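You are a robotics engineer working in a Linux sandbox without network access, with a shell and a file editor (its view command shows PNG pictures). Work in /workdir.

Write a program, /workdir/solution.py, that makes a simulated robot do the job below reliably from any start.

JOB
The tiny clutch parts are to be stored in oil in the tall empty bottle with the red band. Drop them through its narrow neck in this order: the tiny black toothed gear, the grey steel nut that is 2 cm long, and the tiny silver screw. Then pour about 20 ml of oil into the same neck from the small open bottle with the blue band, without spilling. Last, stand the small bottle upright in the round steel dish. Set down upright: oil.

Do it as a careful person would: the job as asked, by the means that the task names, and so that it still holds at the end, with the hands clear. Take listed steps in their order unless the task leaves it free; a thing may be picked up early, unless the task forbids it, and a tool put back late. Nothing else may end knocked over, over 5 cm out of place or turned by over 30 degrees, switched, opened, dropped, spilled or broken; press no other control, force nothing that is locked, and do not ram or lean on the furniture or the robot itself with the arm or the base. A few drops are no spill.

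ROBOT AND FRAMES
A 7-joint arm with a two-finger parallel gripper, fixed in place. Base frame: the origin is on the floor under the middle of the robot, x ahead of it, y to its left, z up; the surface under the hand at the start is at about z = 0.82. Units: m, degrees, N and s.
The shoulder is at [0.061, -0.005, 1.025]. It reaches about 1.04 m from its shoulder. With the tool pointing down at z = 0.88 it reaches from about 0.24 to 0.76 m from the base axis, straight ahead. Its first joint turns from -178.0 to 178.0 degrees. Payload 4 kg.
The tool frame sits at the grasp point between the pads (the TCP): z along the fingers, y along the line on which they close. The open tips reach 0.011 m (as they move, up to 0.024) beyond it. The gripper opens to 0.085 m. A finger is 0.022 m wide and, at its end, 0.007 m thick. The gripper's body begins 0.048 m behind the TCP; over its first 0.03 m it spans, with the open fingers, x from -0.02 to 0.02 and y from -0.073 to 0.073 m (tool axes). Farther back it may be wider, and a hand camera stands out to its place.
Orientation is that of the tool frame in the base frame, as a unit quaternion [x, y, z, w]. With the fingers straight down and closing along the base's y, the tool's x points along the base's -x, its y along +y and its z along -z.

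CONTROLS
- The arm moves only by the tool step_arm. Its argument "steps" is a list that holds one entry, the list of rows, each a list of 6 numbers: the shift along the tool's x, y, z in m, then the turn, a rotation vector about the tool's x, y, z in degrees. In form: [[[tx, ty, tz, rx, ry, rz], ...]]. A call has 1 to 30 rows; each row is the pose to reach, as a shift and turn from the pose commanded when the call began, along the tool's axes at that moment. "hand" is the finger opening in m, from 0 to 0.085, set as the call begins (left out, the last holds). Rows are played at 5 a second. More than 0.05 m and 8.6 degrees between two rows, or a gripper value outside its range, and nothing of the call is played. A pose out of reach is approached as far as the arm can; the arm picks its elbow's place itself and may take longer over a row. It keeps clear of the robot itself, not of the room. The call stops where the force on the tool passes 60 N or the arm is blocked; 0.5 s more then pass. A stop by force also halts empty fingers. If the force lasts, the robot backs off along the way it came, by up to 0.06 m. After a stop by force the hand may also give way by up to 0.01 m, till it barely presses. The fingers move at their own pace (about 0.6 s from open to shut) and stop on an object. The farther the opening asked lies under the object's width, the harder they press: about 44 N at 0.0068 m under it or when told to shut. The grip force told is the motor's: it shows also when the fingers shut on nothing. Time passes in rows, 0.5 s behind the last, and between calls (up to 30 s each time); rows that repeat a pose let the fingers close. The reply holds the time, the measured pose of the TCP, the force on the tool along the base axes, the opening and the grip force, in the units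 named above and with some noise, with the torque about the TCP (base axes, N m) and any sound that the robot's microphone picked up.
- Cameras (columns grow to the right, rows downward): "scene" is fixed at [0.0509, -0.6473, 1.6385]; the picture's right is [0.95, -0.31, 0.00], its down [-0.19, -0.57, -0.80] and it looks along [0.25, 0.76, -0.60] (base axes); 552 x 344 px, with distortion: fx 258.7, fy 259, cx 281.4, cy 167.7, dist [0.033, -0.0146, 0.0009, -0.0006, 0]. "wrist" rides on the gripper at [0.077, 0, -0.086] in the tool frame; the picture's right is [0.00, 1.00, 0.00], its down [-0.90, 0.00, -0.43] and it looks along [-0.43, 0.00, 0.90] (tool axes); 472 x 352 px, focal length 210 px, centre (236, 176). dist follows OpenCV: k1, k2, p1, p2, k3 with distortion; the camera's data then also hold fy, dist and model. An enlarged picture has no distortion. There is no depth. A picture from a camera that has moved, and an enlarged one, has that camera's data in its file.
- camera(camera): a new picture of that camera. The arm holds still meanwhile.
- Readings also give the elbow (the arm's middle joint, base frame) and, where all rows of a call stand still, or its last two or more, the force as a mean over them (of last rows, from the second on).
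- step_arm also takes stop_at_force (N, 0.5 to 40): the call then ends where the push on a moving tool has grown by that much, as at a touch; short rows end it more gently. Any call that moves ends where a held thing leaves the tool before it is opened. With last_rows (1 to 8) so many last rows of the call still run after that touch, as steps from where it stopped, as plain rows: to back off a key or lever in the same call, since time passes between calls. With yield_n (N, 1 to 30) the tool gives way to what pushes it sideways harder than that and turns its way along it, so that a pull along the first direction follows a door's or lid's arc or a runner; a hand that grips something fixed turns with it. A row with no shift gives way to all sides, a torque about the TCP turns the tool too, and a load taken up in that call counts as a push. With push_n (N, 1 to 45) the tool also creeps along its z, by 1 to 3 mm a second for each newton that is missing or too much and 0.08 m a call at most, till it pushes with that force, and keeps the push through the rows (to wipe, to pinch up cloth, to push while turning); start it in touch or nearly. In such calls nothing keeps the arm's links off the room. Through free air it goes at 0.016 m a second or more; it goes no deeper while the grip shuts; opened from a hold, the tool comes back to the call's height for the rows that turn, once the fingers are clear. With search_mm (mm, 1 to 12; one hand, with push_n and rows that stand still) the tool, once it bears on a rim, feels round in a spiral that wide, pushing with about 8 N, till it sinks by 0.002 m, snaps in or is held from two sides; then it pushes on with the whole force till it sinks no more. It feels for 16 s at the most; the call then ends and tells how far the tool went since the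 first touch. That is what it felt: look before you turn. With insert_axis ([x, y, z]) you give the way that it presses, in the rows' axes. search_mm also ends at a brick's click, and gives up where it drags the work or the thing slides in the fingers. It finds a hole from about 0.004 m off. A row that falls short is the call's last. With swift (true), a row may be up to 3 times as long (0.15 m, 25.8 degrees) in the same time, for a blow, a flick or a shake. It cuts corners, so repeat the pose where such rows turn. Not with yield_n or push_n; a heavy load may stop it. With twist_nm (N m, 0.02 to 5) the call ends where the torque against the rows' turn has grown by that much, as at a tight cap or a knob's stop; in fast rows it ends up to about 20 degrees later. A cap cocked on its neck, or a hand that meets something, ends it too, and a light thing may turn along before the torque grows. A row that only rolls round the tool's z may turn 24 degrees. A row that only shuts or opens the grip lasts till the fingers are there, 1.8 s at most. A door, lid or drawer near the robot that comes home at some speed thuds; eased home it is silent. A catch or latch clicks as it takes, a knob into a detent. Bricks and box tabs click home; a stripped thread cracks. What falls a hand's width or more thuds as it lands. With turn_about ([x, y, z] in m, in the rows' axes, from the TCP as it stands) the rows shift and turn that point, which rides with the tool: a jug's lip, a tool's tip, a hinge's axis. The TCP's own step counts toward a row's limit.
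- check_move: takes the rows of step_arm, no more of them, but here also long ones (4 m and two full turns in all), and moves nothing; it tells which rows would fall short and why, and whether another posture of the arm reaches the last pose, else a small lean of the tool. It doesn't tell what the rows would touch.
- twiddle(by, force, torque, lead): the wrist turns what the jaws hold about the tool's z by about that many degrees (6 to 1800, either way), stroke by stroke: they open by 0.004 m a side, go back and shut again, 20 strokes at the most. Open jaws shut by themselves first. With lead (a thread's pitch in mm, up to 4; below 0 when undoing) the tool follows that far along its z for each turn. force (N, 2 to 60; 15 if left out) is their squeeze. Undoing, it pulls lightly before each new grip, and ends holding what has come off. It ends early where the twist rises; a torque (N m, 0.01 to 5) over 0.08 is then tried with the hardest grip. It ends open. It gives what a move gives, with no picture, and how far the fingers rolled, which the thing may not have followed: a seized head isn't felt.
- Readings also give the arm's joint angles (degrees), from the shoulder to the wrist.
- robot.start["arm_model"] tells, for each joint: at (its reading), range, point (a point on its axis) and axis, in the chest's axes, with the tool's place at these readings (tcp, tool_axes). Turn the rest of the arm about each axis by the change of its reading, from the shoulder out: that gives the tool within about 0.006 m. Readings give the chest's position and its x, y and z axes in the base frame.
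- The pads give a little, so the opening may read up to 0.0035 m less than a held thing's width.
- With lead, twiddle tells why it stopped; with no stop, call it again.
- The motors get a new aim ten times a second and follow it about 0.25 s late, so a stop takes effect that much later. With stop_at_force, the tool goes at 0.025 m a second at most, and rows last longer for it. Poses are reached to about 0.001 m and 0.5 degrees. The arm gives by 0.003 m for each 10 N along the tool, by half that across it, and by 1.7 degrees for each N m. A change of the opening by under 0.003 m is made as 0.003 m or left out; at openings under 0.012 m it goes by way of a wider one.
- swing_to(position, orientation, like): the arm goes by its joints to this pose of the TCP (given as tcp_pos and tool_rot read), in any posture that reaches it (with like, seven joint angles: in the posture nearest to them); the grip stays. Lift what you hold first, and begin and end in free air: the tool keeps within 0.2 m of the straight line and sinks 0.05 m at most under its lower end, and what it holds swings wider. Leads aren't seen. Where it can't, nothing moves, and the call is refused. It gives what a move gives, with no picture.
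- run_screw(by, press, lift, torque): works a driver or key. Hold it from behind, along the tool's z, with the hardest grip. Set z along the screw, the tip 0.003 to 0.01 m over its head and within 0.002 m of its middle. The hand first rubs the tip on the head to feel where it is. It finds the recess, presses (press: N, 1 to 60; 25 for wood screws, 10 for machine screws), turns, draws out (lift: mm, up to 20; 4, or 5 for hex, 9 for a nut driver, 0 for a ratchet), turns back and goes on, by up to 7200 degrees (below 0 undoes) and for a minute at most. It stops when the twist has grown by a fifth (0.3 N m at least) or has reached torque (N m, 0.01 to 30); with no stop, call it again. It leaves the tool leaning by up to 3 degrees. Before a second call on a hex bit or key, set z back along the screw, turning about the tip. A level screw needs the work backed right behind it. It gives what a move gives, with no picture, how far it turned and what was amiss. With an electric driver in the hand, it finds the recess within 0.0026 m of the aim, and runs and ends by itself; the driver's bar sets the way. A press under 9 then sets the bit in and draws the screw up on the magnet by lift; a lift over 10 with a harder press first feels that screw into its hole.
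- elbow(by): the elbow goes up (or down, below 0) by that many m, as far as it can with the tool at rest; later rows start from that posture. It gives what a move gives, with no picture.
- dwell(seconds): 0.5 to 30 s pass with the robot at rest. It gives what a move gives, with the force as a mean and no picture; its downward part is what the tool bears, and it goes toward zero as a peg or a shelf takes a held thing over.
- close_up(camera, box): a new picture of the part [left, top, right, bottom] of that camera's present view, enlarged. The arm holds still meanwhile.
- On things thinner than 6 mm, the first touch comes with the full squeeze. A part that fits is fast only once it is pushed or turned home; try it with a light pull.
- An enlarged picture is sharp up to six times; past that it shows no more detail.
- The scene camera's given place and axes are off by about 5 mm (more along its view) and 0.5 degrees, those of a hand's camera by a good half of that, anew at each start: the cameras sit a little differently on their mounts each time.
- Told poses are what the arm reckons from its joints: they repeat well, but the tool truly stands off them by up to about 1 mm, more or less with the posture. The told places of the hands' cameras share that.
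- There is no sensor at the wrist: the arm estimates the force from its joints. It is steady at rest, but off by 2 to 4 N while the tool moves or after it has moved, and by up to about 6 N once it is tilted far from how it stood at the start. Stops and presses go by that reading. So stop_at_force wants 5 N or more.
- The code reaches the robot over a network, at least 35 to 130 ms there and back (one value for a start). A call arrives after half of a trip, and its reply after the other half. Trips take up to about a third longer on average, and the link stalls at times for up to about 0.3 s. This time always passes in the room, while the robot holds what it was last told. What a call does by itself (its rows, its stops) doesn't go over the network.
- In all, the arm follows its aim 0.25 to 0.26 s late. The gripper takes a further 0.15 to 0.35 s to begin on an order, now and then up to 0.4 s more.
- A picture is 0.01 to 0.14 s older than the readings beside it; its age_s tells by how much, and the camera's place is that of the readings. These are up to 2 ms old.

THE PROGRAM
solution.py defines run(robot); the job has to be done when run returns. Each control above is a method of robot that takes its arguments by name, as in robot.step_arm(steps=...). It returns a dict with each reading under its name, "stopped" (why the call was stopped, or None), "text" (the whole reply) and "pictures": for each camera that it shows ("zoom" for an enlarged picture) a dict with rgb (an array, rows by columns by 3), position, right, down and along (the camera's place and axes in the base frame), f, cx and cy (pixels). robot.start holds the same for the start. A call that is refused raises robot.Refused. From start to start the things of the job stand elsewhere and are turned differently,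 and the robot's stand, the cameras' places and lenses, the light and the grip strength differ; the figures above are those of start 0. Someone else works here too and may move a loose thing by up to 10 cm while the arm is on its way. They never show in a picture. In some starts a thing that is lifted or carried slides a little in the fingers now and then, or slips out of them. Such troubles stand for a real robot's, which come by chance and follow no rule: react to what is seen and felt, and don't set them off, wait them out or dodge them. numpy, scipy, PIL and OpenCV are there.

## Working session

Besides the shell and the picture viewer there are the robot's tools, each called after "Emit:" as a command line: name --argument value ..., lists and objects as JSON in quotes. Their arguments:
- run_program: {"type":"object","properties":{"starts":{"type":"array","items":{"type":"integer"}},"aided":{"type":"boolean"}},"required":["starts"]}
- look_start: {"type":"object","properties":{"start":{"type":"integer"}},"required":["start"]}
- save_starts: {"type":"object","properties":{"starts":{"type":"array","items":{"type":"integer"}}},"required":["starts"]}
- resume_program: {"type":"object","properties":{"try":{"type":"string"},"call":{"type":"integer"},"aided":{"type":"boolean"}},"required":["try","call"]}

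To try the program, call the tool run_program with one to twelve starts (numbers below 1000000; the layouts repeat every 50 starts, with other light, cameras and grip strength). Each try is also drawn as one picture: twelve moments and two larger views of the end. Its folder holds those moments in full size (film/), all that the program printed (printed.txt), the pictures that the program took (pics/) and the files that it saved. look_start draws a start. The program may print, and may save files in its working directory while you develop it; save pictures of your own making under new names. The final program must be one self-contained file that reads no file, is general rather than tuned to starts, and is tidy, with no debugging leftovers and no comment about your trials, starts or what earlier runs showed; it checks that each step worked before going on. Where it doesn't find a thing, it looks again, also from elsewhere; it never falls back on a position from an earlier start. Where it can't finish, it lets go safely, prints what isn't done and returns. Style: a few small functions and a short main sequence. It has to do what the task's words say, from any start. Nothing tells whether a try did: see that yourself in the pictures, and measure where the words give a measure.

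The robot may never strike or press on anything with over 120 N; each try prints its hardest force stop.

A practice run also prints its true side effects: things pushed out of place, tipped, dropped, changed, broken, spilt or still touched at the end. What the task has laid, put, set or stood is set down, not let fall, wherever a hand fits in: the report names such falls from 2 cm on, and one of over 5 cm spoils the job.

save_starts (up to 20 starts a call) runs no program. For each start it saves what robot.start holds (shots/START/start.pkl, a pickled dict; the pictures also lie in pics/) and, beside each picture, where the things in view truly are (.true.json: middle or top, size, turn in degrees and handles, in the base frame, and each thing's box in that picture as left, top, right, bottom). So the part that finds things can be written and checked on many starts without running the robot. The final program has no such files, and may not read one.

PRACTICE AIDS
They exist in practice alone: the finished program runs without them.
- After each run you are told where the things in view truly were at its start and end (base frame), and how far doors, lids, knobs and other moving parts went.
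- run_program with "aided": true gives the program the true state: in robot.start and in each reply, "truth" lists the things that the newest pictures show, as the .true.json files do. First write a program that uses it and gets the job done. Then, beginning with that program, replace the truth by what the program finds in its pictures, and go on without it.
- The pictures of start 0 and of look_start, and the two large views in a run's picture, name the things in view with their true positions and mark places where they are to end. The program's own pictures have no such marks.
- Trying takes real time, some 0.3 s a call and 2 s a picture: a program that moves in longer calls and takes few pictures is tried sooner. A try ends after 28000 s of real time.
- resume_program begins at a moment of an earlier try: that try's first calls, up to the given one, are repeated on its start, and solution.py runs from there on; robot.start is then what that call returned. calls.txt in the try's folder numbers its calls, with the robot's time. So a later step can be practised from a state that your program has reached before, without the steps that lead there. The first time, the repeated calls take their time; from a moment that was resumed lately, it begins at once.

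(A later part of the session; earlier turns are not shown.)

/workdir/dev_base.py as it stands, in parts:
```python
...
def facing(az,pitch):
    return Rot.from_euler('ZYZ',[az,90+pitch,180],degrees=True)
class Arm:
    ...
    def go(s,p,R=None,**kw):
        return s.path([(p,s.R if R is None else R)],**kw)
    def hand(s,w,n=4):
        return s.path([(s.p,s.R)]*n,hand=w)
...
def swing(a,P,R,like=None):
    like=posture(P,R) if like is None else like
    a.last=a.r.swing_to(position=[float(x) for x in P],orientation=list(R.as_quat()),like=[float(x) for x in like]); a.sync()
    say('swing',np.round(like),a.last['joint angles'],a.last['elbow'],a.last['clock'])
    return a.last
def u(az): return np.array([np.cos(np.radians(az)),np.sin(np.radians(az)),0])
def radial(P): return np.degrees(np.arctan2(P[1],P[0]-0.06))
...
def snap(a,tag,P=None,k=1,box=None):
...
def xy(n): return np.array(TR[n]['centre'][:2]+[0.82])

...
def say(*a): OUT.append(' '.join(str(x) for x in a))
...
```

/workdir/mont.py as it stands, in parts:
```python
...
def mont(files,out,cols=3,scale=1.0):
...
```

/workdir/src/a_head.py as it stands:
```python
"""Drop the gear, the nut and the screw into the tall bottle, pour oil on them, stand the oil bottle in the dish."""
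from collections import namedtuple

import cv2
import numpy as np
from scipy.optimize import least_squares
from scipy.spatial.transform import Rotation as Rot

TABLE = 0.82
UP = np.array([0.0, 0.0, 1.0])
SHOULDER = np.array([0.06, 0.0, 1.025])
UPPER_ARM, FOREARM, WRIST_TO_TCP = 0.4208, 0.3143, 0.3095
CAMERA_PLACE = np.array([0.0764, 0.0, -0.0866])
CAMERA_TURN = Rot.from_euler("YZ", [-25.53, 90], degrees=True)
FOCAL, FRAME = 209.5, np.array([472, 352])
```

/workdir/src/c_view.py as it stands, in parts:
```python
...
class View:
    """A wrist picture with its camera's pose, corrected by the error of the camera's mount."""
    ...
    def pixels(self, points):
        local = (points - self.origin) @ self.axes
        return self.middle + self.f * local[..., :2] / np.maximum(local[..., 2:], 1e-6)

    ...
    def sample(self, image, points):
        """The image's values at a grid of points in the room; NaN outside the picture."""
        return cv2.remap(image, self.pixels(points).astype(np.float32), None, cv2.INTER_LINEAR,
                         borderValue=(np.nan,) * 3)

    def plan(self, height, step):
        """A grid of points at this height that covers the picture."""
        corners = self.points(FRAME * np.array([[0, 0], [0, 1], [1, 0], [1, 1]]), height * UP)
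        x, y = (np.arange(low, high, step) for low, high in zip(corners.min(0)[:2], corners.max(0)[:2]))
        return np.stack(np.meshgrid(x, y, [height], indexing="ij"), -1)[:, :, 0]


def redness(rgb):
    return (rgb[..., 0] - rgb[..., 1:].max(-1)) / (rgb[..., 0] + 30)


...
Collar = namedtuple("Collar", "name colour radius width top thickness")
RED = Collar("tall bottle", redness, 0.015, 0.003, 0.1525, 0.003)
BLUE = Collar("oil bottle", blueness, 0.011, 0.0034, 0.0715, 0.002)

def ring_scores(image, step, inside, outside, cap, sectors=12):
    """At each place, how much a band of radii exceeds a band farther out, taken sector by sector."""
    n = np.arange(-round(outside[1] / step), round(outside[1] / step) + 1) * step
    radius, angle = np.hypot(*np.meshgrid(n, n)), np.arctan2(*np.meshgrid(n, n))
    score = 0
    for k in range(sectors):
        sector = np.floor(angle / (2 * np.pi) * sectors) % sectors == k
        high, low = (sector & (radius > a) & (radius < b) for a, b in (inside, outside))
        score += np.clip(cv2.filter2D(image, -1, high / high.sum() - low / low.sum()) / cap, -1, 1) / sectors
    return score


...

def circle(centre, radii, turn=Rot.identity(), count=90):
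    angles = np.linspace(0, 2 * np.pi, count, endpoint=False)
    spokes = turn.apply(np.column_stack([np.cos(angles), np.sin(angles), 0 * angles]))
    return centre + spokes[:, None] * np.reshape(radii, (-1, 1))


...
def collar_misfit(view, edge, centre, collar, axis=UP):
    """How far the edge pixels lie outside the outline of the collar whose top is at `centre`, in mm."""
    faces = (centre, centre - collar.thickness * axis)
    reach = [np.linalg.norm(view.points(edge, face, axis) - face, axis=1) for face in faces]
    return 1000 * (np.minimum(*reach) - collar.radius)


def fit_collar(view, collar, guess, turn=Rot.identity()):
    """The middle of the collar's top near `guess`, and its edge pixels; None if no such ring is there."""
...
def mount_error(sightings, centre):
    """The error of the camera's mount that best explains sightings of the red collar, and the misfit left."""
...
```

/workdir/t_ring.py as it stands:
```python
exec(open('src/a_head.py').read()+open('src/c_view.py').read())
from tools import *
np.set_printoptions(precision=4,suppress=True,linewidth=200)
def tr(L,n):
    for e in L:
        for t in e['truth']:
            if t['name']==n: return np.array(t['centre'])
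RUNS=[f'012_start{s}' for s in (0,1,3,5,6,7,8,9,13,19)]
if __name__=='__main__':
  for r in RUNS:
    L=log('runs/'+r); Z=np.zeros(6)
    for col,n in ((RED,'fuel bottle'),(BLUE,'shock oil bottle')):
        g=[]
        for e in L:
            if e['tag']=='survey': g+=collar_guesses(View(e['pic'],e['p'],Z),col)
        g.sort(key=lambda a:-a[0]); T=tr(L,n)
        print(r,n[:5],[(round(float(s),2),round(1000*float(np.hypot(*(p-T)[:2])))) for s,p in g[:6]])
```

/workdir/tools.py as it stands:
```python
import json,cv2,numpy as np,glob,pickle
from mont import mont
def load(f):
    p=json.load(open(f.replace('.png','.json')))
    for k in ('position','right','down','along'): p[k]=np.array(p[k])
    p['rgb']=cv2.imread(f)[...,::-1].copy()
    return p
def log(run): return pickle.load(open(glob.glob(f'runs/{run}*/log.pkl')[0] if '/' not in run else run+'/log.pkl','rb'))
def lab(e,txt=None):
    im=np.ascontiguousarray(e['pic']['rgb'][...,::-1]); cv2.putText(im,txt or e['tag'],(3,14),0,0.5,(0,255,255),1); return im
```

```bash
cd /workdir && python3 - <<'E'
from t_ring import *
ims=[]
for r in RUNS:
    L=log('runs/'+r); T=tr(L,'fuel bottle'); T[2]=0.97; c=0
    for e in L:
        if e['tag']=='survey':
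            v=View(e['pic'],e['p'],np.zeros(6)); p=v.pixels(T)
            if (p>-20).all() and (p<FRAME+20).all():
                im=cv2.getRectSubPix(e['pic']['rgb'],(120,120),(float(p[0]),float(p[1])))[...,::-1].copy()
                red=np.clip(redness(im[...,::-1].astype(np.float32))*400+40,0,255).astype(np.uint8)
                im=np.vstack([im,np.dstack([red]*3)]); cv2.putText(im,r[9:],(3,14),0,0.5,(0,255,255),1); ims.append(im); c+=1
    if not c: print(r,'unseen',T)
mont(ims,'m.png',8,1.5)
E
```

```text
(no output)
```

View /workdir/m.png

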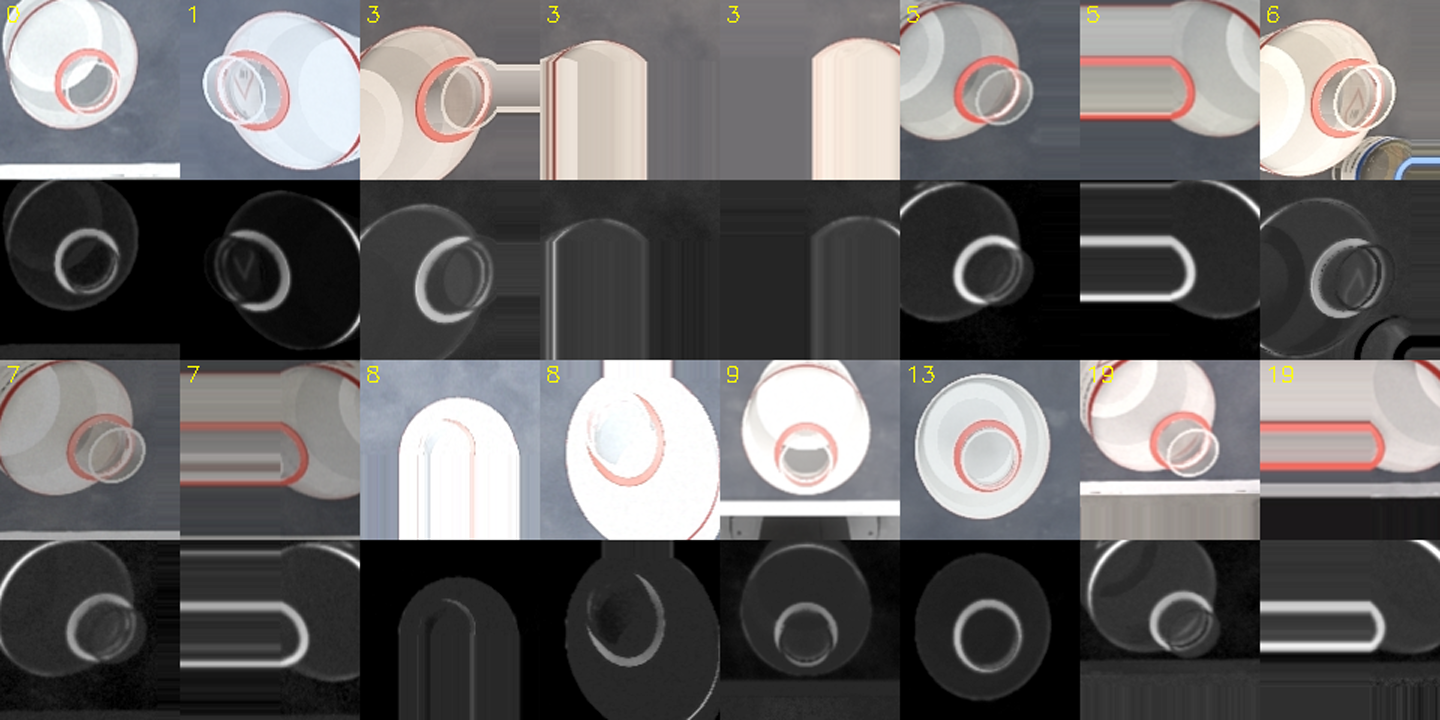

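```bash
cd /workdir && python3 - <<'E'
s=open('src/c_view.py').read()
a=s.index('def ring_scores('); b=s.index('def circle(')
s=s[:a]+'''def ring_scores(image, step, band, beside, cap, sectors=12):
    """At each place, the share of sectors in which a band of radii exceeds the bands beside it by `cap`."""
    n = np.arange(-round(np.max(beside) / step), round(np.max(beside) / step) + 1) * step
    radius, angle = np.hypot(*np.meshgrid(n, n)), np.arctan2(*np.meshgrid(n, n))
    score = 0
    for k in range(sectors):
        sector = np.floor(angle / (2 * np.pi) * sectors) % sectors == k
        masks = [sector & (radius > a) & (radius < b) for a, b in (band, *beside)]
        ring, *others = (cv2.filter2D(image, -1, mask / mask.sum()) for mask in masks)
        score += np.clip((ring - np.max(others, 0)) / cap, -1, 1) / sectors
    return score


def peaks(score, grid, least):
    best = (score == cv2.dilate(score, np.ones((21, 21)))) & (score > least)
    return list(zip(score[best], grid[best]))


def collar_guesses(view, collar, step=0.001):
    """Places where a ring of the collar's colour and size shows at the collar's height, as (score, point)."""
    grid, r = view.plan(TABLE + collar.top, step), collar.radius
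    colour = np.nan_to_num(view.sample(collar.colour(view.rgb), grid)).clip(0.05, 1)
    score = ring_scores(colour, step, (r - collar.width, r), [(0.001, r - 0.005), (r + 0.001, r + 0.004)], 0.12)
    return peaks(score + 0.01 * cv2.blur(score, (5, 5)), grid, 0.25)


'''+s[b:]
open('src/c_view.py','w').write(s)
E
python3 t_ring.py; cat > t_cal.py <<'E'
from t_ring import *
import time
ERR={}
def cal(L):
    T=tr(L,'fuel bottle').copy(); T[2]=TABLE+RED.top; S=[]; Z=np.zeros(6); cs=[]
    for e in L:
        if e['tag']=='calib':
            v=View(e['pic'],e['p'],Z); g=max(collar_guesses(v,RED),key=lambda a:a[0]); f=fit_collar(v,RED,g[1])
            if f: S.append((v,f[1])); cs.append(np.r_[(f[0]-T)*1000,len(f[1])])
    err,res=mount_error(S,T)
    return err,res,cs,T
if __name__=='__main__':
  for r in RUNS:
    L=log('runs/'+r); t=time.time(); err,res,cs,T=cal(L); ERR[r]=err
    print(r,np.round(err[:3]*1000,1),np.round(np.degrees(err[3:]),2),round(res,3),[int(c[3]) for c in cs],round(time.time()-t,1))
    out=[]
    for e in L:
        if e['tag'] in('calib','into pinion gear','over pinion gear','over clutch nut'):
            v=View(e['pic'],e['p'],err); f=fit_collar(v,RED,T); out.append(np.round((f[0]-T)*1000,1).tolist() if f else None)
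    print('    ',out[3:])
  pickle.dump(ERR,open('err.pkl','wb'))
E
python3 t_cal.py
```

```text
012_start0 fuel  [(0.82, 5), (0.43, 326), (0.42, 468), (0.41, 337), (0.34, 529), (0.33, 414)]
012_start0 shock [(1.01, 4), (0.55, 551), (0.5, 605), (0.4, 297), (0.4, 548), (0.4, 537)]
012_start1 fuel  [(0.66, 6), (0.5, 277), (0.35, 365), (0.35, 203), (0.34, 230), (0.31, 673)]
012_start1 shock [(1.01, 7), (0.99, 6), (0.52, 303), (0.49, 310), (0.49, 282), (0.46, 116)]
012_start3 fuel  [(0.86, 4), (0.49, 341), (0.46, 177), (0.45, 178), (0.33, 37), (0.32, 173)]
012_start3 shock [(1.01, 4), (0.87, 4), (0.79, 490), (0.66, 495), (0.5, 473), (0.46, 341)]
012_start5 fuel  [(0.83, 1), (0.49, 2), (0.39, 359), (0.39, 427), (0.38, 444), (0.36, 398)]
012_start5 shock [(1.01, 1), (0.44, 436), (0.44, 384), (0.44, 364), (0.42, 401), (0.42, 408)]
012_start6 fuel  [(0.78, 3), (0.48, 535), (0.41, 136), (0.39, 138), (0.35, 341), (0.33, 218)]
012_start6 shock [(1.01, 3), (0.58, 5), (0.54, 358), (0.51, 333), (0.45, 339), (0.44, 384)]
012_start7 fuel  [(0.75, 5), (0.56, 5), (0.55, 438), (0.47, 392), (0.44, 328), (0.4, 429)]
012_start7 shock [(1.01, 5), (0.71, 362), (0.52, 527), (0.51, 4), (0.51, 382), (0.51, 425)]
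012_start8 fuel  [(0.5, 2), (0.43, 186), (0.39, 136), (0.39, 238), (0.37, 322), (0.34, 260)]
012_start8 shock [(0.86, 3), (0.67, 433), (0.64, 472), (0.54, 251), (0.51, 239), (0.5, 459)]
012_start9 fuel  [(0.72, 3), (0.54, 515), (0.43, 313), (0.42, 271), (0.39, 371), (0.38, 504)]
012_start9 shock [(1.01, 1), (0.73, 3), (0.61, 208), (0.5, 353), (0.48, 160), (0.47, 319)]
012_start13 fuel  [(0.89, 2), (0.46, 308), (0.42, 257), (0.38, 357), (0.33, 353), (0.33, 379)]
012_start13 shock [(1.01, 3), (1.01, 1), (0.65, 318), (0.54, 232), (0.47, 301), (0.46, 290)]
012_start19 fuel  [(0.75, 6), (0.73, 7), (0.41, 454), (0.41, 445), (0.41, 358), (0.38, 420)]
012_start19 shock [(1.01, 7), (0.54, 334), (0.49, 352), (0.49, 369), (0.46, 345), (0.45, 407)]
012_start0 [-2.6  0.3 -4.6] [-0.03  0.1   0.1 ] 0.242 [82, 84, 90, 90, 90, 82] 0.3
     [[-0.1, 0.5, -1.6], [-0.1, 0.3, -1.3], [-0.2, 2.1, -3.6], [-1.4, 0.7, -2.9], [-0.3, 0.4, -1.0], [-1.2, 0.6, -2.7]]
012_start1 [0.5 3.3 3.4] [0.12 0.25 0.08] 0.236 [82, 83, 90, 90, 90, 84] 0.4
     [[0.7, 0.4, -1.0], [0.8, 0.4, -0.9], [-0.1, 1.7, -3.0], [-0.5, -0.0, -2.5], [0.9, 0.8, -0.7], [-0.6, 0.4, -2.5]]
012_start3 [ 2.3 -2.2 -1.7] [ 0.25  0.12 -0.18] 0.22 [82, 76, 90, 90, 90, 70] 0.4
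     [[0.2, 0.1, -1.0], [0.2, -0.1, -0.5], [-0.5, 1.3, -3.1], [-1.1, -0.4, -2.4], [0.3, 0.1, -0.9], [-1.1, -0.4, -2.6]]
012_start5 [-0.7  2.   1.6] [ 0.07  0.17 -0.22] 0.219 [80, 86, 90, 90, 90, 70] 0.4
     [[0.8, 0.1, -1.2], [0.8, -0.0, -1.2], [1.0, 1.2, -2.6], [-0.1, 0.5, -1.3], [0.9, 0.1, -0.6], [0.0, 0.6, -1.4]]
012_start6 [ 4.4  1.3 -1.5] [-0.16 -0.04 -0.05] 0.221 [77, 77, 90, 90, 90, 72] 0.4
     [[0.1, -0.4, -1.2], [0.2, -0.4, -0.7], [-0.8, 1.0, -3.3], [-0.9, -0.8, -2.2], [0.3, -0.2, -0.8], [-0.9, -0.7, -2.4]]
012_start7 [ 1.9 -1.9  1.7] [-0.34 -0.22  0.17] 0.223 [63, 83, 90, 90, 90, 76] 0.4
     [[1.0, -0.5, -0.8], [0.8, -0.3, -0.6], [0.9, 0.9, -2.6], [-0.0, -0.1, -0.9], [1.2, -0.7, -0.3], [0.1, -0.4, -0.9]]
012_start8 [-0.1 -0.2  2.8] [-0.18  0.21  0.1 ] 0.218 [68, 83, 90, 90, 90, 81] 0.3
     [[1.1, -0.1, -1.3], [0.8, -0.0, -0.6], [0.6, 1.0, -2.8], [-0.2, 0.0, -1.8], [1.2, -0.4, -0.4], [0.0, 0.0, -1.7]]
012_start9 [ 0.9 -0.2  2.5] [0.08 0.4  0.05] 0.25 [67, 84, 90, 90, 90, 72] 0.3
     [[0.4, 0.0, -1.2], [0.0, -0.1, -0.8], [-0.1, 1.2, -2.8], [-1.1, -0.1, -2.1], [0.3, -0.1, -0.6], [-1.0, -0.1, -2.2]]
012_start13 [ 1.8  0.6 -2.9] [ 0.08  0.08 -0.03] 0.266 [81, 81, 90, 90, 90, 70] 0.3
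     [[-0.0, -0.2, -2.3], [-0.1, -0.2, -1.8], [-0.4, 1.6, -3.6], [-2.1, -0.2, -4.0], [-0.1, -0.4, -1.7], [-1.6, -0.2, -4.2]]
012_start19 [-3.1 -2.6  1.7] [-0.33  0.05  0.01] 0.221 [72, 84, 90, 90, 90, 72] 0.4
     [[0.8, -0.9, -1.1], [0.7, -0.9, -1.2], [0.8, 0.5, -2.4], [-0.1, -0.6, -1.3], [0.8, -0.6, -0.2], [-0.2, -0.7, -1.1]]
```

```bash
cd /workdir && cat > t_cal2.py <<'E'
from t_ring import *
D=[]
for r in RUNS:
    L=log('runs/'+r); T=tr(L,'fuel bottle').copy(); T[2]=TABLE+RED.top; S=[]
    for e in L:
        if e['tag']=='calib':
            v=View(e['pic'],e['p'],np.zeros(6)); g=max(collar_guesses(v,RED),key=lambda a:a[0]); f=fit_collar(v,RED,g[1])
            S.append((v,f[1]))
    D.append((S,T))
def solve(col,prior=1):
    out=[];errs=[];dc=[];per=[]
    for S,T in D:
        def mis(x):
            top=np.r_[x[6:],TABLE+col.top]
            return np.concatenate([collar_misfit(View(v.picture,v.tcp,x[:6]),e,top,col) for v,e in S]+[x[:3]/0.003*prior,x[3:6]/0.005*prior])
        f=least_squares(mis,np.r_[np.zeros(6),T[:2]],x_scale=0.001,loss='soft_l1',f_scale=0.1); out.append(np.sqrt(np.mean(f.fun[:-6]**2))); errs.append(f.x[:6]); dc.append(f.x[6:]-T[:2])
        n=np.cumsum([0]+[len(e) for v,e in S]); per.append([f.fun[a:b].mean() for a,b in zip(n,n[1:])])
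    return np.mean(out),np.mean(errs,0)*1000,np.mean(dc,0)*1000,np.mean(per,0),np.array(errs)
for rad,th in ((0.015,0.003),(0.015,0.001),(0.0151,0.003),(0.0151,0.002),(0.0152,0.003),(0.0152,0.002),(0.0152,0.001),(0.0153,0.002)):
    print(rad,th,*[np.round(x,3) for x in solve(RED._replace(radius=rad,thickness=th),0.3)[:4]])
E
python3 t_cal2.py
```

```text
0.015 0.003 0.234 [ 0.46   0.04   0.056 -0.721  1.938  0.006] [ 0.392 -0.049] [-0.199 -0.234 -0.063 -0.058 -0.06  -0.242]
0.015 0.001 0.104 [ 0.457 -0.009 -0.12  -0.862  2.164  0.224] [ 0.386 -0.074] [-0.051 -0.016 -0.048 -0.048 -0.045 -0.014]
0.0151 0.003 0.309 [ 0.498  0.005 -0.436 -0.502  2.132  0.05 ] [ 0.401 -0.064] [-0.277 -0.295 -0.121 -0.13  -0.118 -0.318]
0.0151 0.002 0.225 [ 0.524 -0.002 -0.433 -0.65   2.16   0.086] [ 0.398 -0.066] [-0.205 -0.194 -0.121 -0.13  -0.118 -0.205]
0.0152 0.003 0.389 [ 0.557 -0.002 -0.901 -0.322  2.187  0.071] [ 0.412 -0.072] [-0.356 -0.358 -0.181 -0.203 -0.178 -0.391]
0.0152 0.002 0.306 [ 0.584 -0.004 -0.891 -0.463  2.193  0.083] [ 0.409 -0.072] [-0.283 -0.259 -0.181 -0.203 -0.179 -0.279]
0.0152 0.001 0.24 [ 0.615 -0.019 -0.898 -0.658  2.245  0.165] [ 0.404 -0.076] [-0.21  -0.154 -0.18  -0.203 -0.178 -0.166]
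0.0153 0.002 0.391 [ 0.66   0.009 -1.327 -0.337  2.153  0.05 ] [ 0.42  -0.074] [-0.363 -0.324 -0.243 -0.278 -0.241 -0.352]
```

```bash
cd /workdir && sed -i 's/^for rad,th in .*/for rad,th in ((0.015,0.0),(0.0149,0.0),(0.0149,0.0005),(0.0149,0.001),(0.0148,0.001),(0.0148,0.0005),(0.0148,0.0015)):/' t_cal2.py && cat >> t_cal2.py <<'E'
import sys
S,T=D[0]; col=RED._replace(radius=0.0149,thickness=0.0); err=solve(col,0.3)[4][0]
for v,e in S[:3]:
    v=View(v.picture,v.tcp,err); c=fit_collar(v,col,T)[0]; c[2]=T[2]
    print(np.round(collar_misfit(v,e,c,col)[::4],2))
v=S[1][0]; p=v.pixels(T); im=cv2.getRectSubPix(v.picture['rgb'],(170,170),(float(p[0]),float(p[1])))[...,::-1]
mont([im.copy()],'m.png',1,4)
E
python3 t_cal2.py
```

```text
0.015 0.0 0.124 [ 0.38   0.014 -0.359 -0.606  2.043  0.156] [ 0.384 -0.062] [ 0.027  0.102 -0.028 -0.034 -0.025  0.105]
0.0149 0.0 0.167 [ 0.368  0.027  0.098 -0.84   2.006  0.121] [ 0.383 -0.065] [0.11  0.169 0.033 0.04  0.036 0.186]
0.0149 0.0005 0.13 [ 0.361  0.02   0.142 -0.782  2.045  0.124] [ 0.382 -0.068] [0.073 0.113 0.029 0.037 0.033 0.126]
0.0149 0.001 0.104 [ 0.382  0.012  0.222 -0.838  2.091  0.146] [ 0.381 -0.072] [0.035 0.056 0.023 0.033 0.026 0.066]
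0.0148 0.001 0.163 [ 0.305  0.011  0.616 -0.841  2.102  0.159] [ 0.377 -0.072] [0.12  0.125 0.089 0.111 0.092 0.144]
0.0148 0.0005 0.198 [ 0.325  0.015  0.597 -0.978  2.076  0.168] [ 0.377 -0.072] [0.155 0.18  0.091 0.112 0.094 0.204]
0.0148 0.0015 0.138 [ 0.316  0.008  0.664 -0.832  2.127  0.157] [ 0.376 -0.074] [0.085 0.07  0.085 0.108 0.088 0.086]
[-0.36 -0.32 -0.35 -0.14 -0.03  0.09  0.24  0.54  0.61  0.73  0.65  0.69  0.46  0.34  0.16  0.04 -0.1  -0.31 -0.29 -0.38 -0.32]
[-0.14 -0.18 -0.27 -0.25 -0.36 -0.28 -0.28 -0.21 -0.18 -0.09  0.06  0.21  0.47  0.49  0.62  0.69  0.59  0.56  0.37  0.12  0.04]
[ 0.02  0.01  0.01  0.06  0.02  0.05  0.01 -0.01  0.05  0.03  0.03  0.    0.04  0.02  0.01  0.07 -0.02  0.07  0.03  0.04  0.03  0.    0.07]
```

View /workdir/m.png

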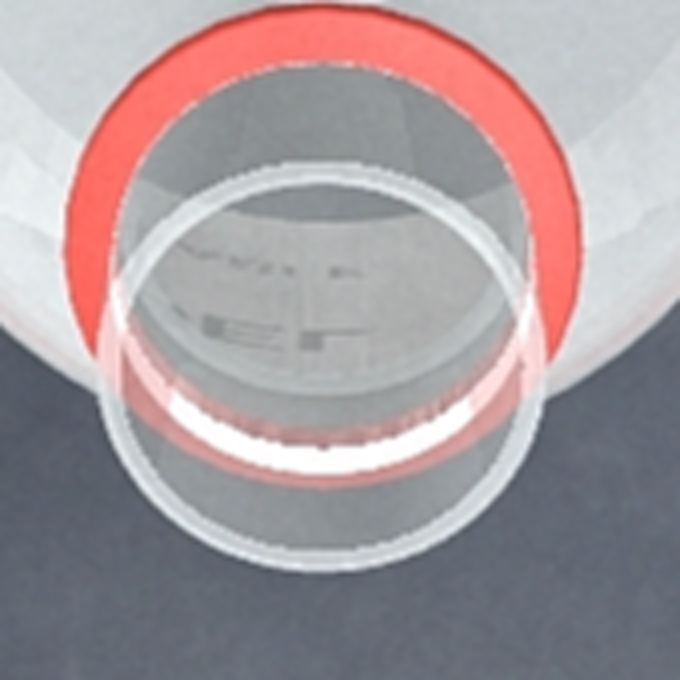

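```bash
cd /workdir && sed -i 's/RED = Collar("tall bottle", redness, 0.015, 0.003, 0.1525, 0.003)/RED = Collar("tall bottle", redness, 0.01493, 0.003, 0.1525, 0.0012)/' src/c_view.py && python3 t_cal.py | head -8 && cat > src/d_parts.py <<'E'


# ---------------------------------------------------------------- small parts

def spot(size):
    return cv2.getStructuringElement(cv2.MORPH_ELLIPSE, (2 * round(size / 2) + 1,) * 2)


def things_mask(view, step):
    """A plan of the table: its grid, its brightness over the mat's, and where something lies on it."""
    grid = view.plan(TABLE + 0.003, step)
    grey = view.sample(cv2.GaussianBlur(view.rgb[..., 1:].mean(-1), (0, 0), 0.8), grid)
    seen = np.isfinite(grey)
    grey = np.where(seen, grey / np.nanmedian(grey), 1).astype(np.float32)
    pixel = np.linalg.norm(view.origin - grid[seen].mean(0)) / view.f
    slope = np.hypot(*np.gradient(grey)) * pixel / step
    edges = (slope > max(0.03, 4 * np.median(slope[seen]))) | ~seen
    edges = cv2.morphologyEx(edges.astype(np.uint8), cv2.MORPH_CLOSE, spot(0.001 / step))
    _, labels, stats, _ = cv2.connectedComponentsWithStats(1 - edges, connectivity=4)
    mat = (stats[:, cv2.CC_STAT_AREA] * step ** 2 > 0.012 ** 2) & (np.arange(len(stats)) > 0)
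    mat &= np.abs(np.bincount(labels.ravel(), grey.ravel()) / stats[:, cv2.CC_STAT_AREA] - 1) < 0.45
    mask = cv2.erode((~mat[labels]).astype(np.uint8), spot(3 * pixel / step))
    return grid, grey, cv2.morphologyEx(mask, cv2.MORPH_OPEN, spot(0.0018 / step)), seen
E
cat > t_seg.py <<'E'
from t_ring import *
exec(open('src/d_parts.py').read())
import sys
ERR=pickle.load(open('err.pkl','rb'))
def show(v,step,size=None,at=None):
    grid,grey,mask,seen=things_mask(v,step)
    im=np.nan_to_num(v.sample(v.rgb,grid)).astype(np.uint8)[...,::-1].copy()
    cs,_=cv2.findContours(mask,cv2.RETR_LIST,cv2.CHAIN_APPROX_NONE); cv2.drawContours(im,cs,-1,(0,255,0),1)
    if at is not None:
        i,j=(at[:2]-grid[0,0,:2])/step; im=cv2.getRectSubPix(im,size,(float(j),float(i)))
    return im[::-1,::-1].copy()
if __name__=='__main__':
    ims=[]
    for r in RUNS:
        L=log('runs/'+r); G=tr(L,'pinion gear')
        for e in L:
            if e['tag']=='near pinion gear': ims.append(show(View(e['pic'],e['p'],ERR[r]),0.0004,(300,330),G+[-0.02,0,0]))
    for r in RUNS:
        L=log('runs/'+r); G=tr(L,'pinion gear')
        for e in L:
            if e['tag']=='top pinion gear': ims.append(show(View(e['pic'],e['p'],ERR[r]),0.0002,(300,330),G+[0.005,0.005,0]))
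    mont(ims,'m.png',5,1)
E
python3 t_seg.py
```

```text
012_start0 [-2.8  0.3 -4.7] [-0.01  0.1   0.1 ] 0.107 [82, 85, 90, 90, 90, 85] 0.4
     [[-0.2, 0.5, -0.3], [-0.1, 0.4, -0.4], [-0.1, 0.6, -0.4], [-0.3, 0.5, -0.2], [-0.4, 0.5, -0.2], [-0.1, 0.4, -0.0]]
012_start1 [0.3 3.3 3.3] [0.14 0.25 0.09] 0.123 [82, 85, 90, 90, 90, 87] 0.4
     [[0.7, 0.3, 0.3], [0.7, 0.5, 0.0], [0.6, 0.2, 0.2], [0.7, 0.3, 0.4], [0.8, 0.7, 0.1], [0.6, 0.7, 0.3]]
012_start3 [ 2.1 -2.3 -1.9] [ 0.27  0.13 -0.18] 0.114 [83, 77, 90, 90, 90, 70] 0.3
     [[0.1, 0.1, 0.5], [0.1, 0.0, 0.6], [0.3, 0.1, -0.3], [-0.0, 0.1, 0.3], [0.2, 0.0, -0.0], [-0.0, 0.1, 0.2]]
012_start5 [-0.9  2.   1.4] [ 0.09  0.18 -0.2 ] 0.11 [79, 86, 90, 90, 90, 71] 0.3
     [[0.7, 0.1, 0.2], [0.8, 0.1, -0.2], [0.6, -0.1, 0.1], [0.7, 0.1, 0.4], [0.8, 0.2, 0.3], [0.8, 0.2, 0.2]]
```

View /workdir/m.png

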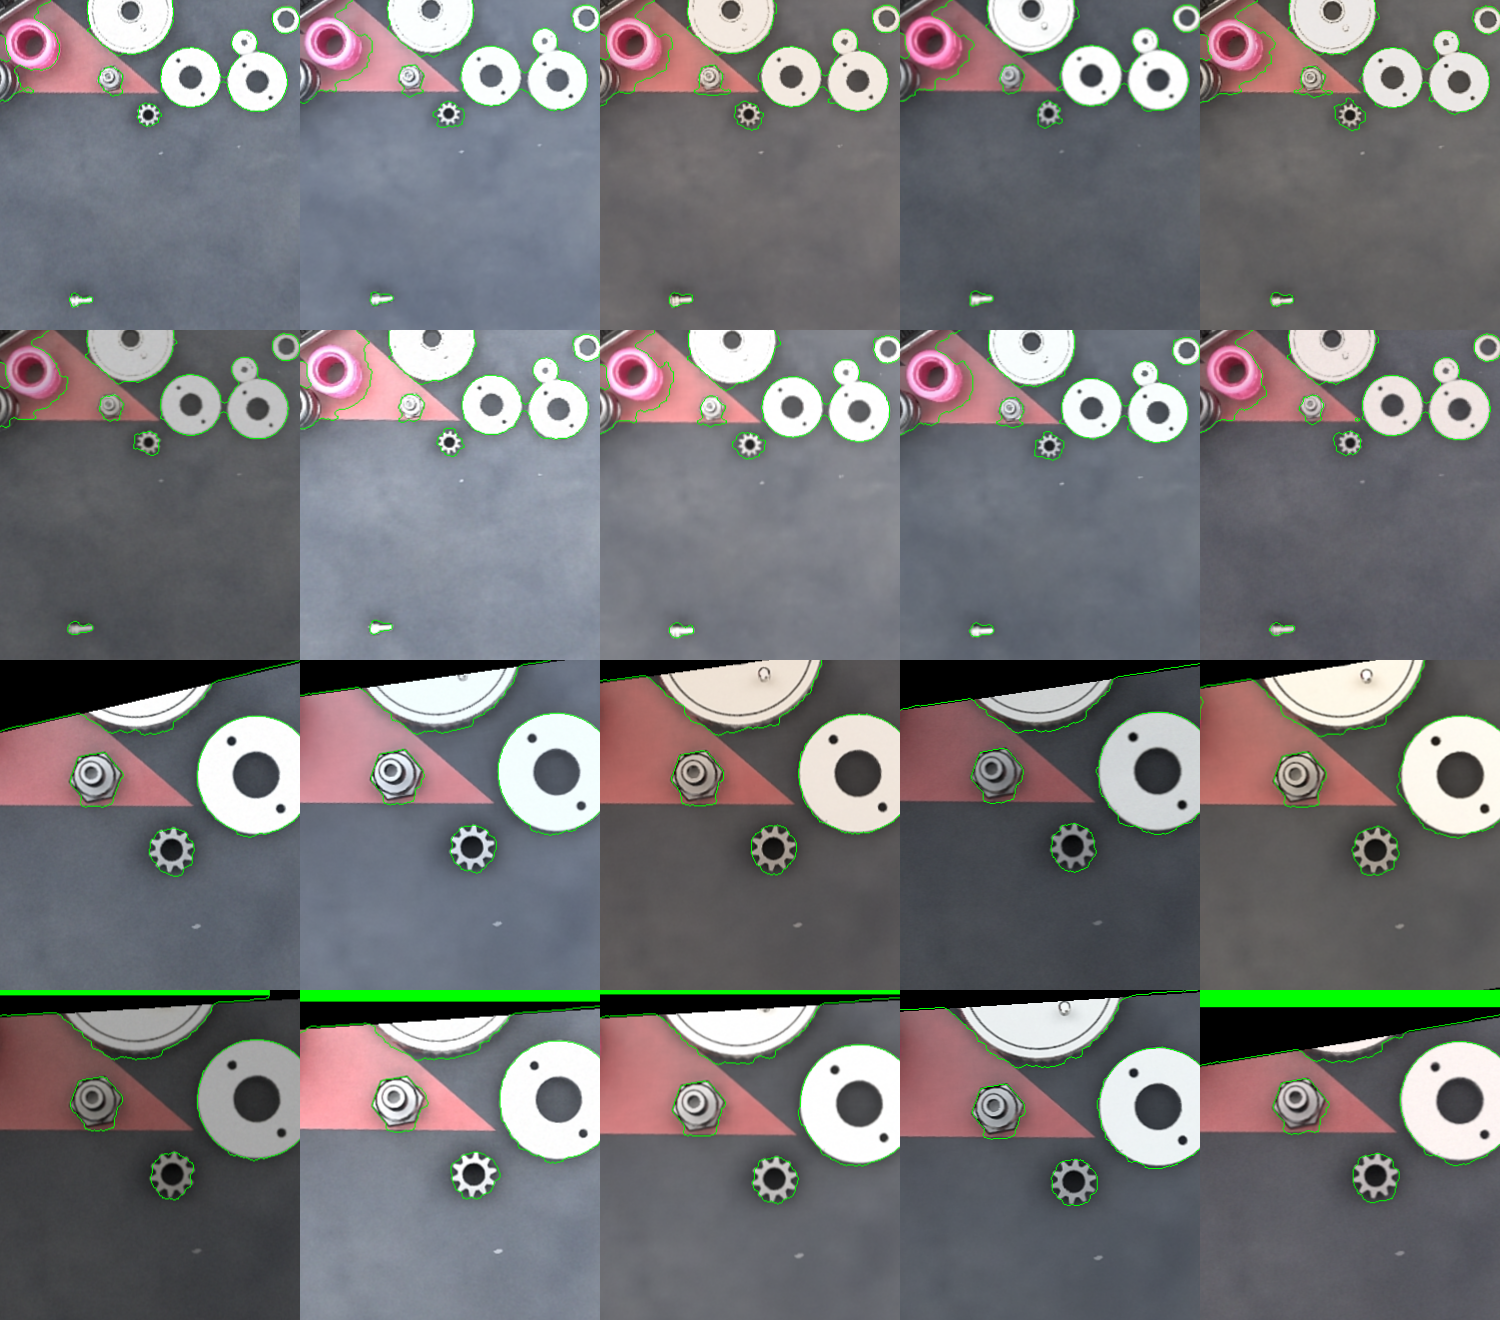

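```bash
cd /workdir && python3 - <<'E'
from t_ring import *
ims=[]
for tag in ('steel parts dish','shock oil bottle'):
  for r in RUNS:
    L=log('runs/'+r)
    ims+=[lab(e,r[9:])[26:326,86:386] for e in L if e['tag']==tag]
mont(ims,'m.png',5,0.9)
E
cat > exp_fall.py <<'E'
def st(n): t=TR[n]; return (t['centre'],t['yaw'],t['tilt'])
def views(a,n):
    Q=xy(n); r0=radial(Q)
    a.go(np.r_[Q[:2],1.04]-0.0765*u(r0),facing(r0,90),hand=0.016); snap(a,'near '+n,Q,2.5); Q=xy(n)
    a.go(np.r_[Q[:2],1.04]-0.0765*u(r0)); snap(a,'top '+n,Q,6); say(n,st(n))
def main(robot):
    a=Arm(robot)
    for t in robot.start['truth']: TR[t['name']]=t
    swing(a,[0.5,0.1,1.1],facing(0,90)); snap(a,'parts',[0.6,0.12,0.82],2)
    for y in (0.05,0.2,0.12):
        if 'clutch screw' not in TR or 'pinion gear' not in TR: snap(a,'parts',[0.62,y,0.82],3.5)
    home=xy('clutch screw')
    rng=np.random.default_rng(int(robot.start['pictures']['wrist']['rgb'].sum()))
    for k,(n,az,shift,h) in enumerate((('pinion gear',10,0.006,0.003),('clutch nut',10,0.005,0.0055),('clutch screw',0,0,-0.001))):
      for rep in range(3):
        views(a,n); Q=xy(n); t=TR[n]
        if rep: 
            shift=0; az=(t['yaw']+90+90)%180-90 if 'screw' in n else (t['yaw']+90)%180-90
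            if t['tilt']>45 or 'screw' in n: h=0.0
        G=Q-shift*u(az)+[0,0,0.024+h]
        a.go(np.r_[G[:2],1.0],facing(az,90),hand=0.02 if rep else 0.016); a.go(G+[0,0,0.035],step=0.03); snap(a,'low '+n,Q,5)
        if rep==2: a.go(a.p+[0,0,0.12]); break
        a.go(G+[0,0,0.01],step=0.02)
        r=a.go(G,step=0.003,stop_at_force=8)
        if r['stopped'] and 'held' in r['stopped']: a.go(G,step=0.003)
        r=a.hand(0.0); say('  grip',az,r['width'])
        a.go(a.p+[0,0,0.05],step=0.02); snap(a,'held '+n,a.p-[0,0,0.02],5); say('  held',a.last['width'],st(n))
        P=home+[-0.01+rng.uniform(-0.02,0.02),-0.06-0.045*k+rng.uniform(-0.01,0.01),0.024+0.025]
        a.go(np.r_[P[:2],0.92],step=0.03); a.go(P,facing(rng.uniform(-30,30),rng.uniform(50,65) if rep==0 else 80),step=0.03)
        a.hand(0.02); a.go(a.p+[0,0,0.15]); TR[n]['centre']=list(P)
E
cat dev_base.py exp_fall.py > solution.py; python3 - <<'E'
import json
for s in range(30):
    d=json.load(open(f'/workdir/shots/{s}/pics/000_scene.true.json')); d=d if isinstance(d,list) else d['things']
    print(s,*[(t['name'][:4],t['centre'][:2]) for t in d if t['name'] in('fuel bottle','shock oil bottle','steel parts dish')])
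E
```

```text
0 ('fuel', [0.377, -0.053]) ('shoc', [0.348, 0.44]) ('stee', [0.549, -0.203])
1 ('fuel', [0.443, 0.119]) ('shoc', [0.557, 0.176]) ('stee', [0.594, -0.172])
2 ('fuel', [0.506, -0.175]) ('shoc', [0.515, 0.304]) ('stee', [0.577, -0.294])
3 ('fuel', [0.473, 0.177]) ('shoc', [0.385, 0.199]) ('stee', [0.612, -0.254])
4 ('fuel', [0.379, 0.013]) ('shoc', [0.455, 0.346]) ('stee', [0.601, -0.233])
5 ('fuel', [0.385, -0.138]) ('shoc', [0.439, 0.208]) ('stee', [0.56, -0.159])
6 ('fuel', [0.447, 0.177]) ('shoc', [0.41, 0.099]) ('stee', [0.516, -0.362])
7 ('fuel', [0.379, -0.131]) ('shoc', [0.466, -0.111]) ('stee', [0.547, -0.218])
8 ('fuel', [0.492, 0.046]) ('shoc', [0.446, 0.306]) ('stee', [0.541, -0.399])
9 ('fuel', [0.362, -0.001]) ('shoc', [0.49, 0.172]) ('stee', [0.548, -0.445])
10 ('fuel', [0.401, -0.172]) ('shoc', [0.344, 0.355]) ('stee', [0.58, -0.18])
11 ('fuel', [0.488, -0.168]) ('shoc', [0.403, 0.164]) ('stee', [0.519, -0.348])
12 ('fuel', [0.352, 0.08]) ('shoc', [0.412, 0.254]) ('stee', [0.569, -0.237])
13 ('fuel', [0.418, -0.019]) ('shoc', [0.521, 0.064]) ('stee', [0.591, -0.271])
14 ('fuel', [0.298, -0.006]) ('shoc', [0.465, 0.199]) ('stee', [0.503, -0.384])
15 ('fuel', [0.422, 0.015]) ('shoc', [0.312, 0.025]) ('stee', [0.56, -0.209])
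16 ('fuel', [0.374, 0.027]) ('shoc', [0.434, 0.261]) ('stee', [0.55, -0.272])
17 ('fuel', [0.499, -0.183]) ('shoc', [0.423, 0.351]) ('stee', [0.568, -0.371])
18 ('fuel', [0.436, -0.22]) ('shoc', [0.446, 0.184]) ('stee', [0.548, -0.158])
19 ('fuel', [0.325, -0.114]) ('shoc', [0.445, 0.24]) ('stee', [0.528, -0.27])
20 ('fuel', [0.409, 0.092]) ('shoc', [0.571, 0.353]) ('stee', [0.592, -0.29])
21 ('fuel', [0.436, -0.185]) ('shoc', [0.436, 0.354]) ('stee', [0.592, -0.298])
22 ('fuel', [0.519, -0.031]) ('shoc', [0.314, 0.006]) ('stee', [0.564, -0.385])
23 ('fuel', [0.317, 0.024]) ('shoc', [0.516, 0.248]) ('stee', [0.566, -0.208])
24 ('fuel', [0.375, -0.157]) ('shoc', [0.523, 0.338]) ('stee', [0.571, -0.363])
25 ('fuel', [0.473, 0.041]) ('shoc', [0.426, 0.33]) ('stee', [0.542, -0.159])
26 ('fuel', [0.426, -0.04]) ('shoc', [0.259, 0.1]) ('stee', [0.504, -0.242])
27 ('fuel', [0.384, 0.063]) ('shoc', [0.474, 0.09]) ('stee', [0.576, -0.454])
28 ('fuel', [0.403, -0.119]) ('shoc', [0.496, 0.15]) ('stee', [0.547, -0.102])
29 ('fuel', [0.377, 0.039]) ('shoc', [0.4, 0.234]) ('stee', [0.549, -0.208])
```

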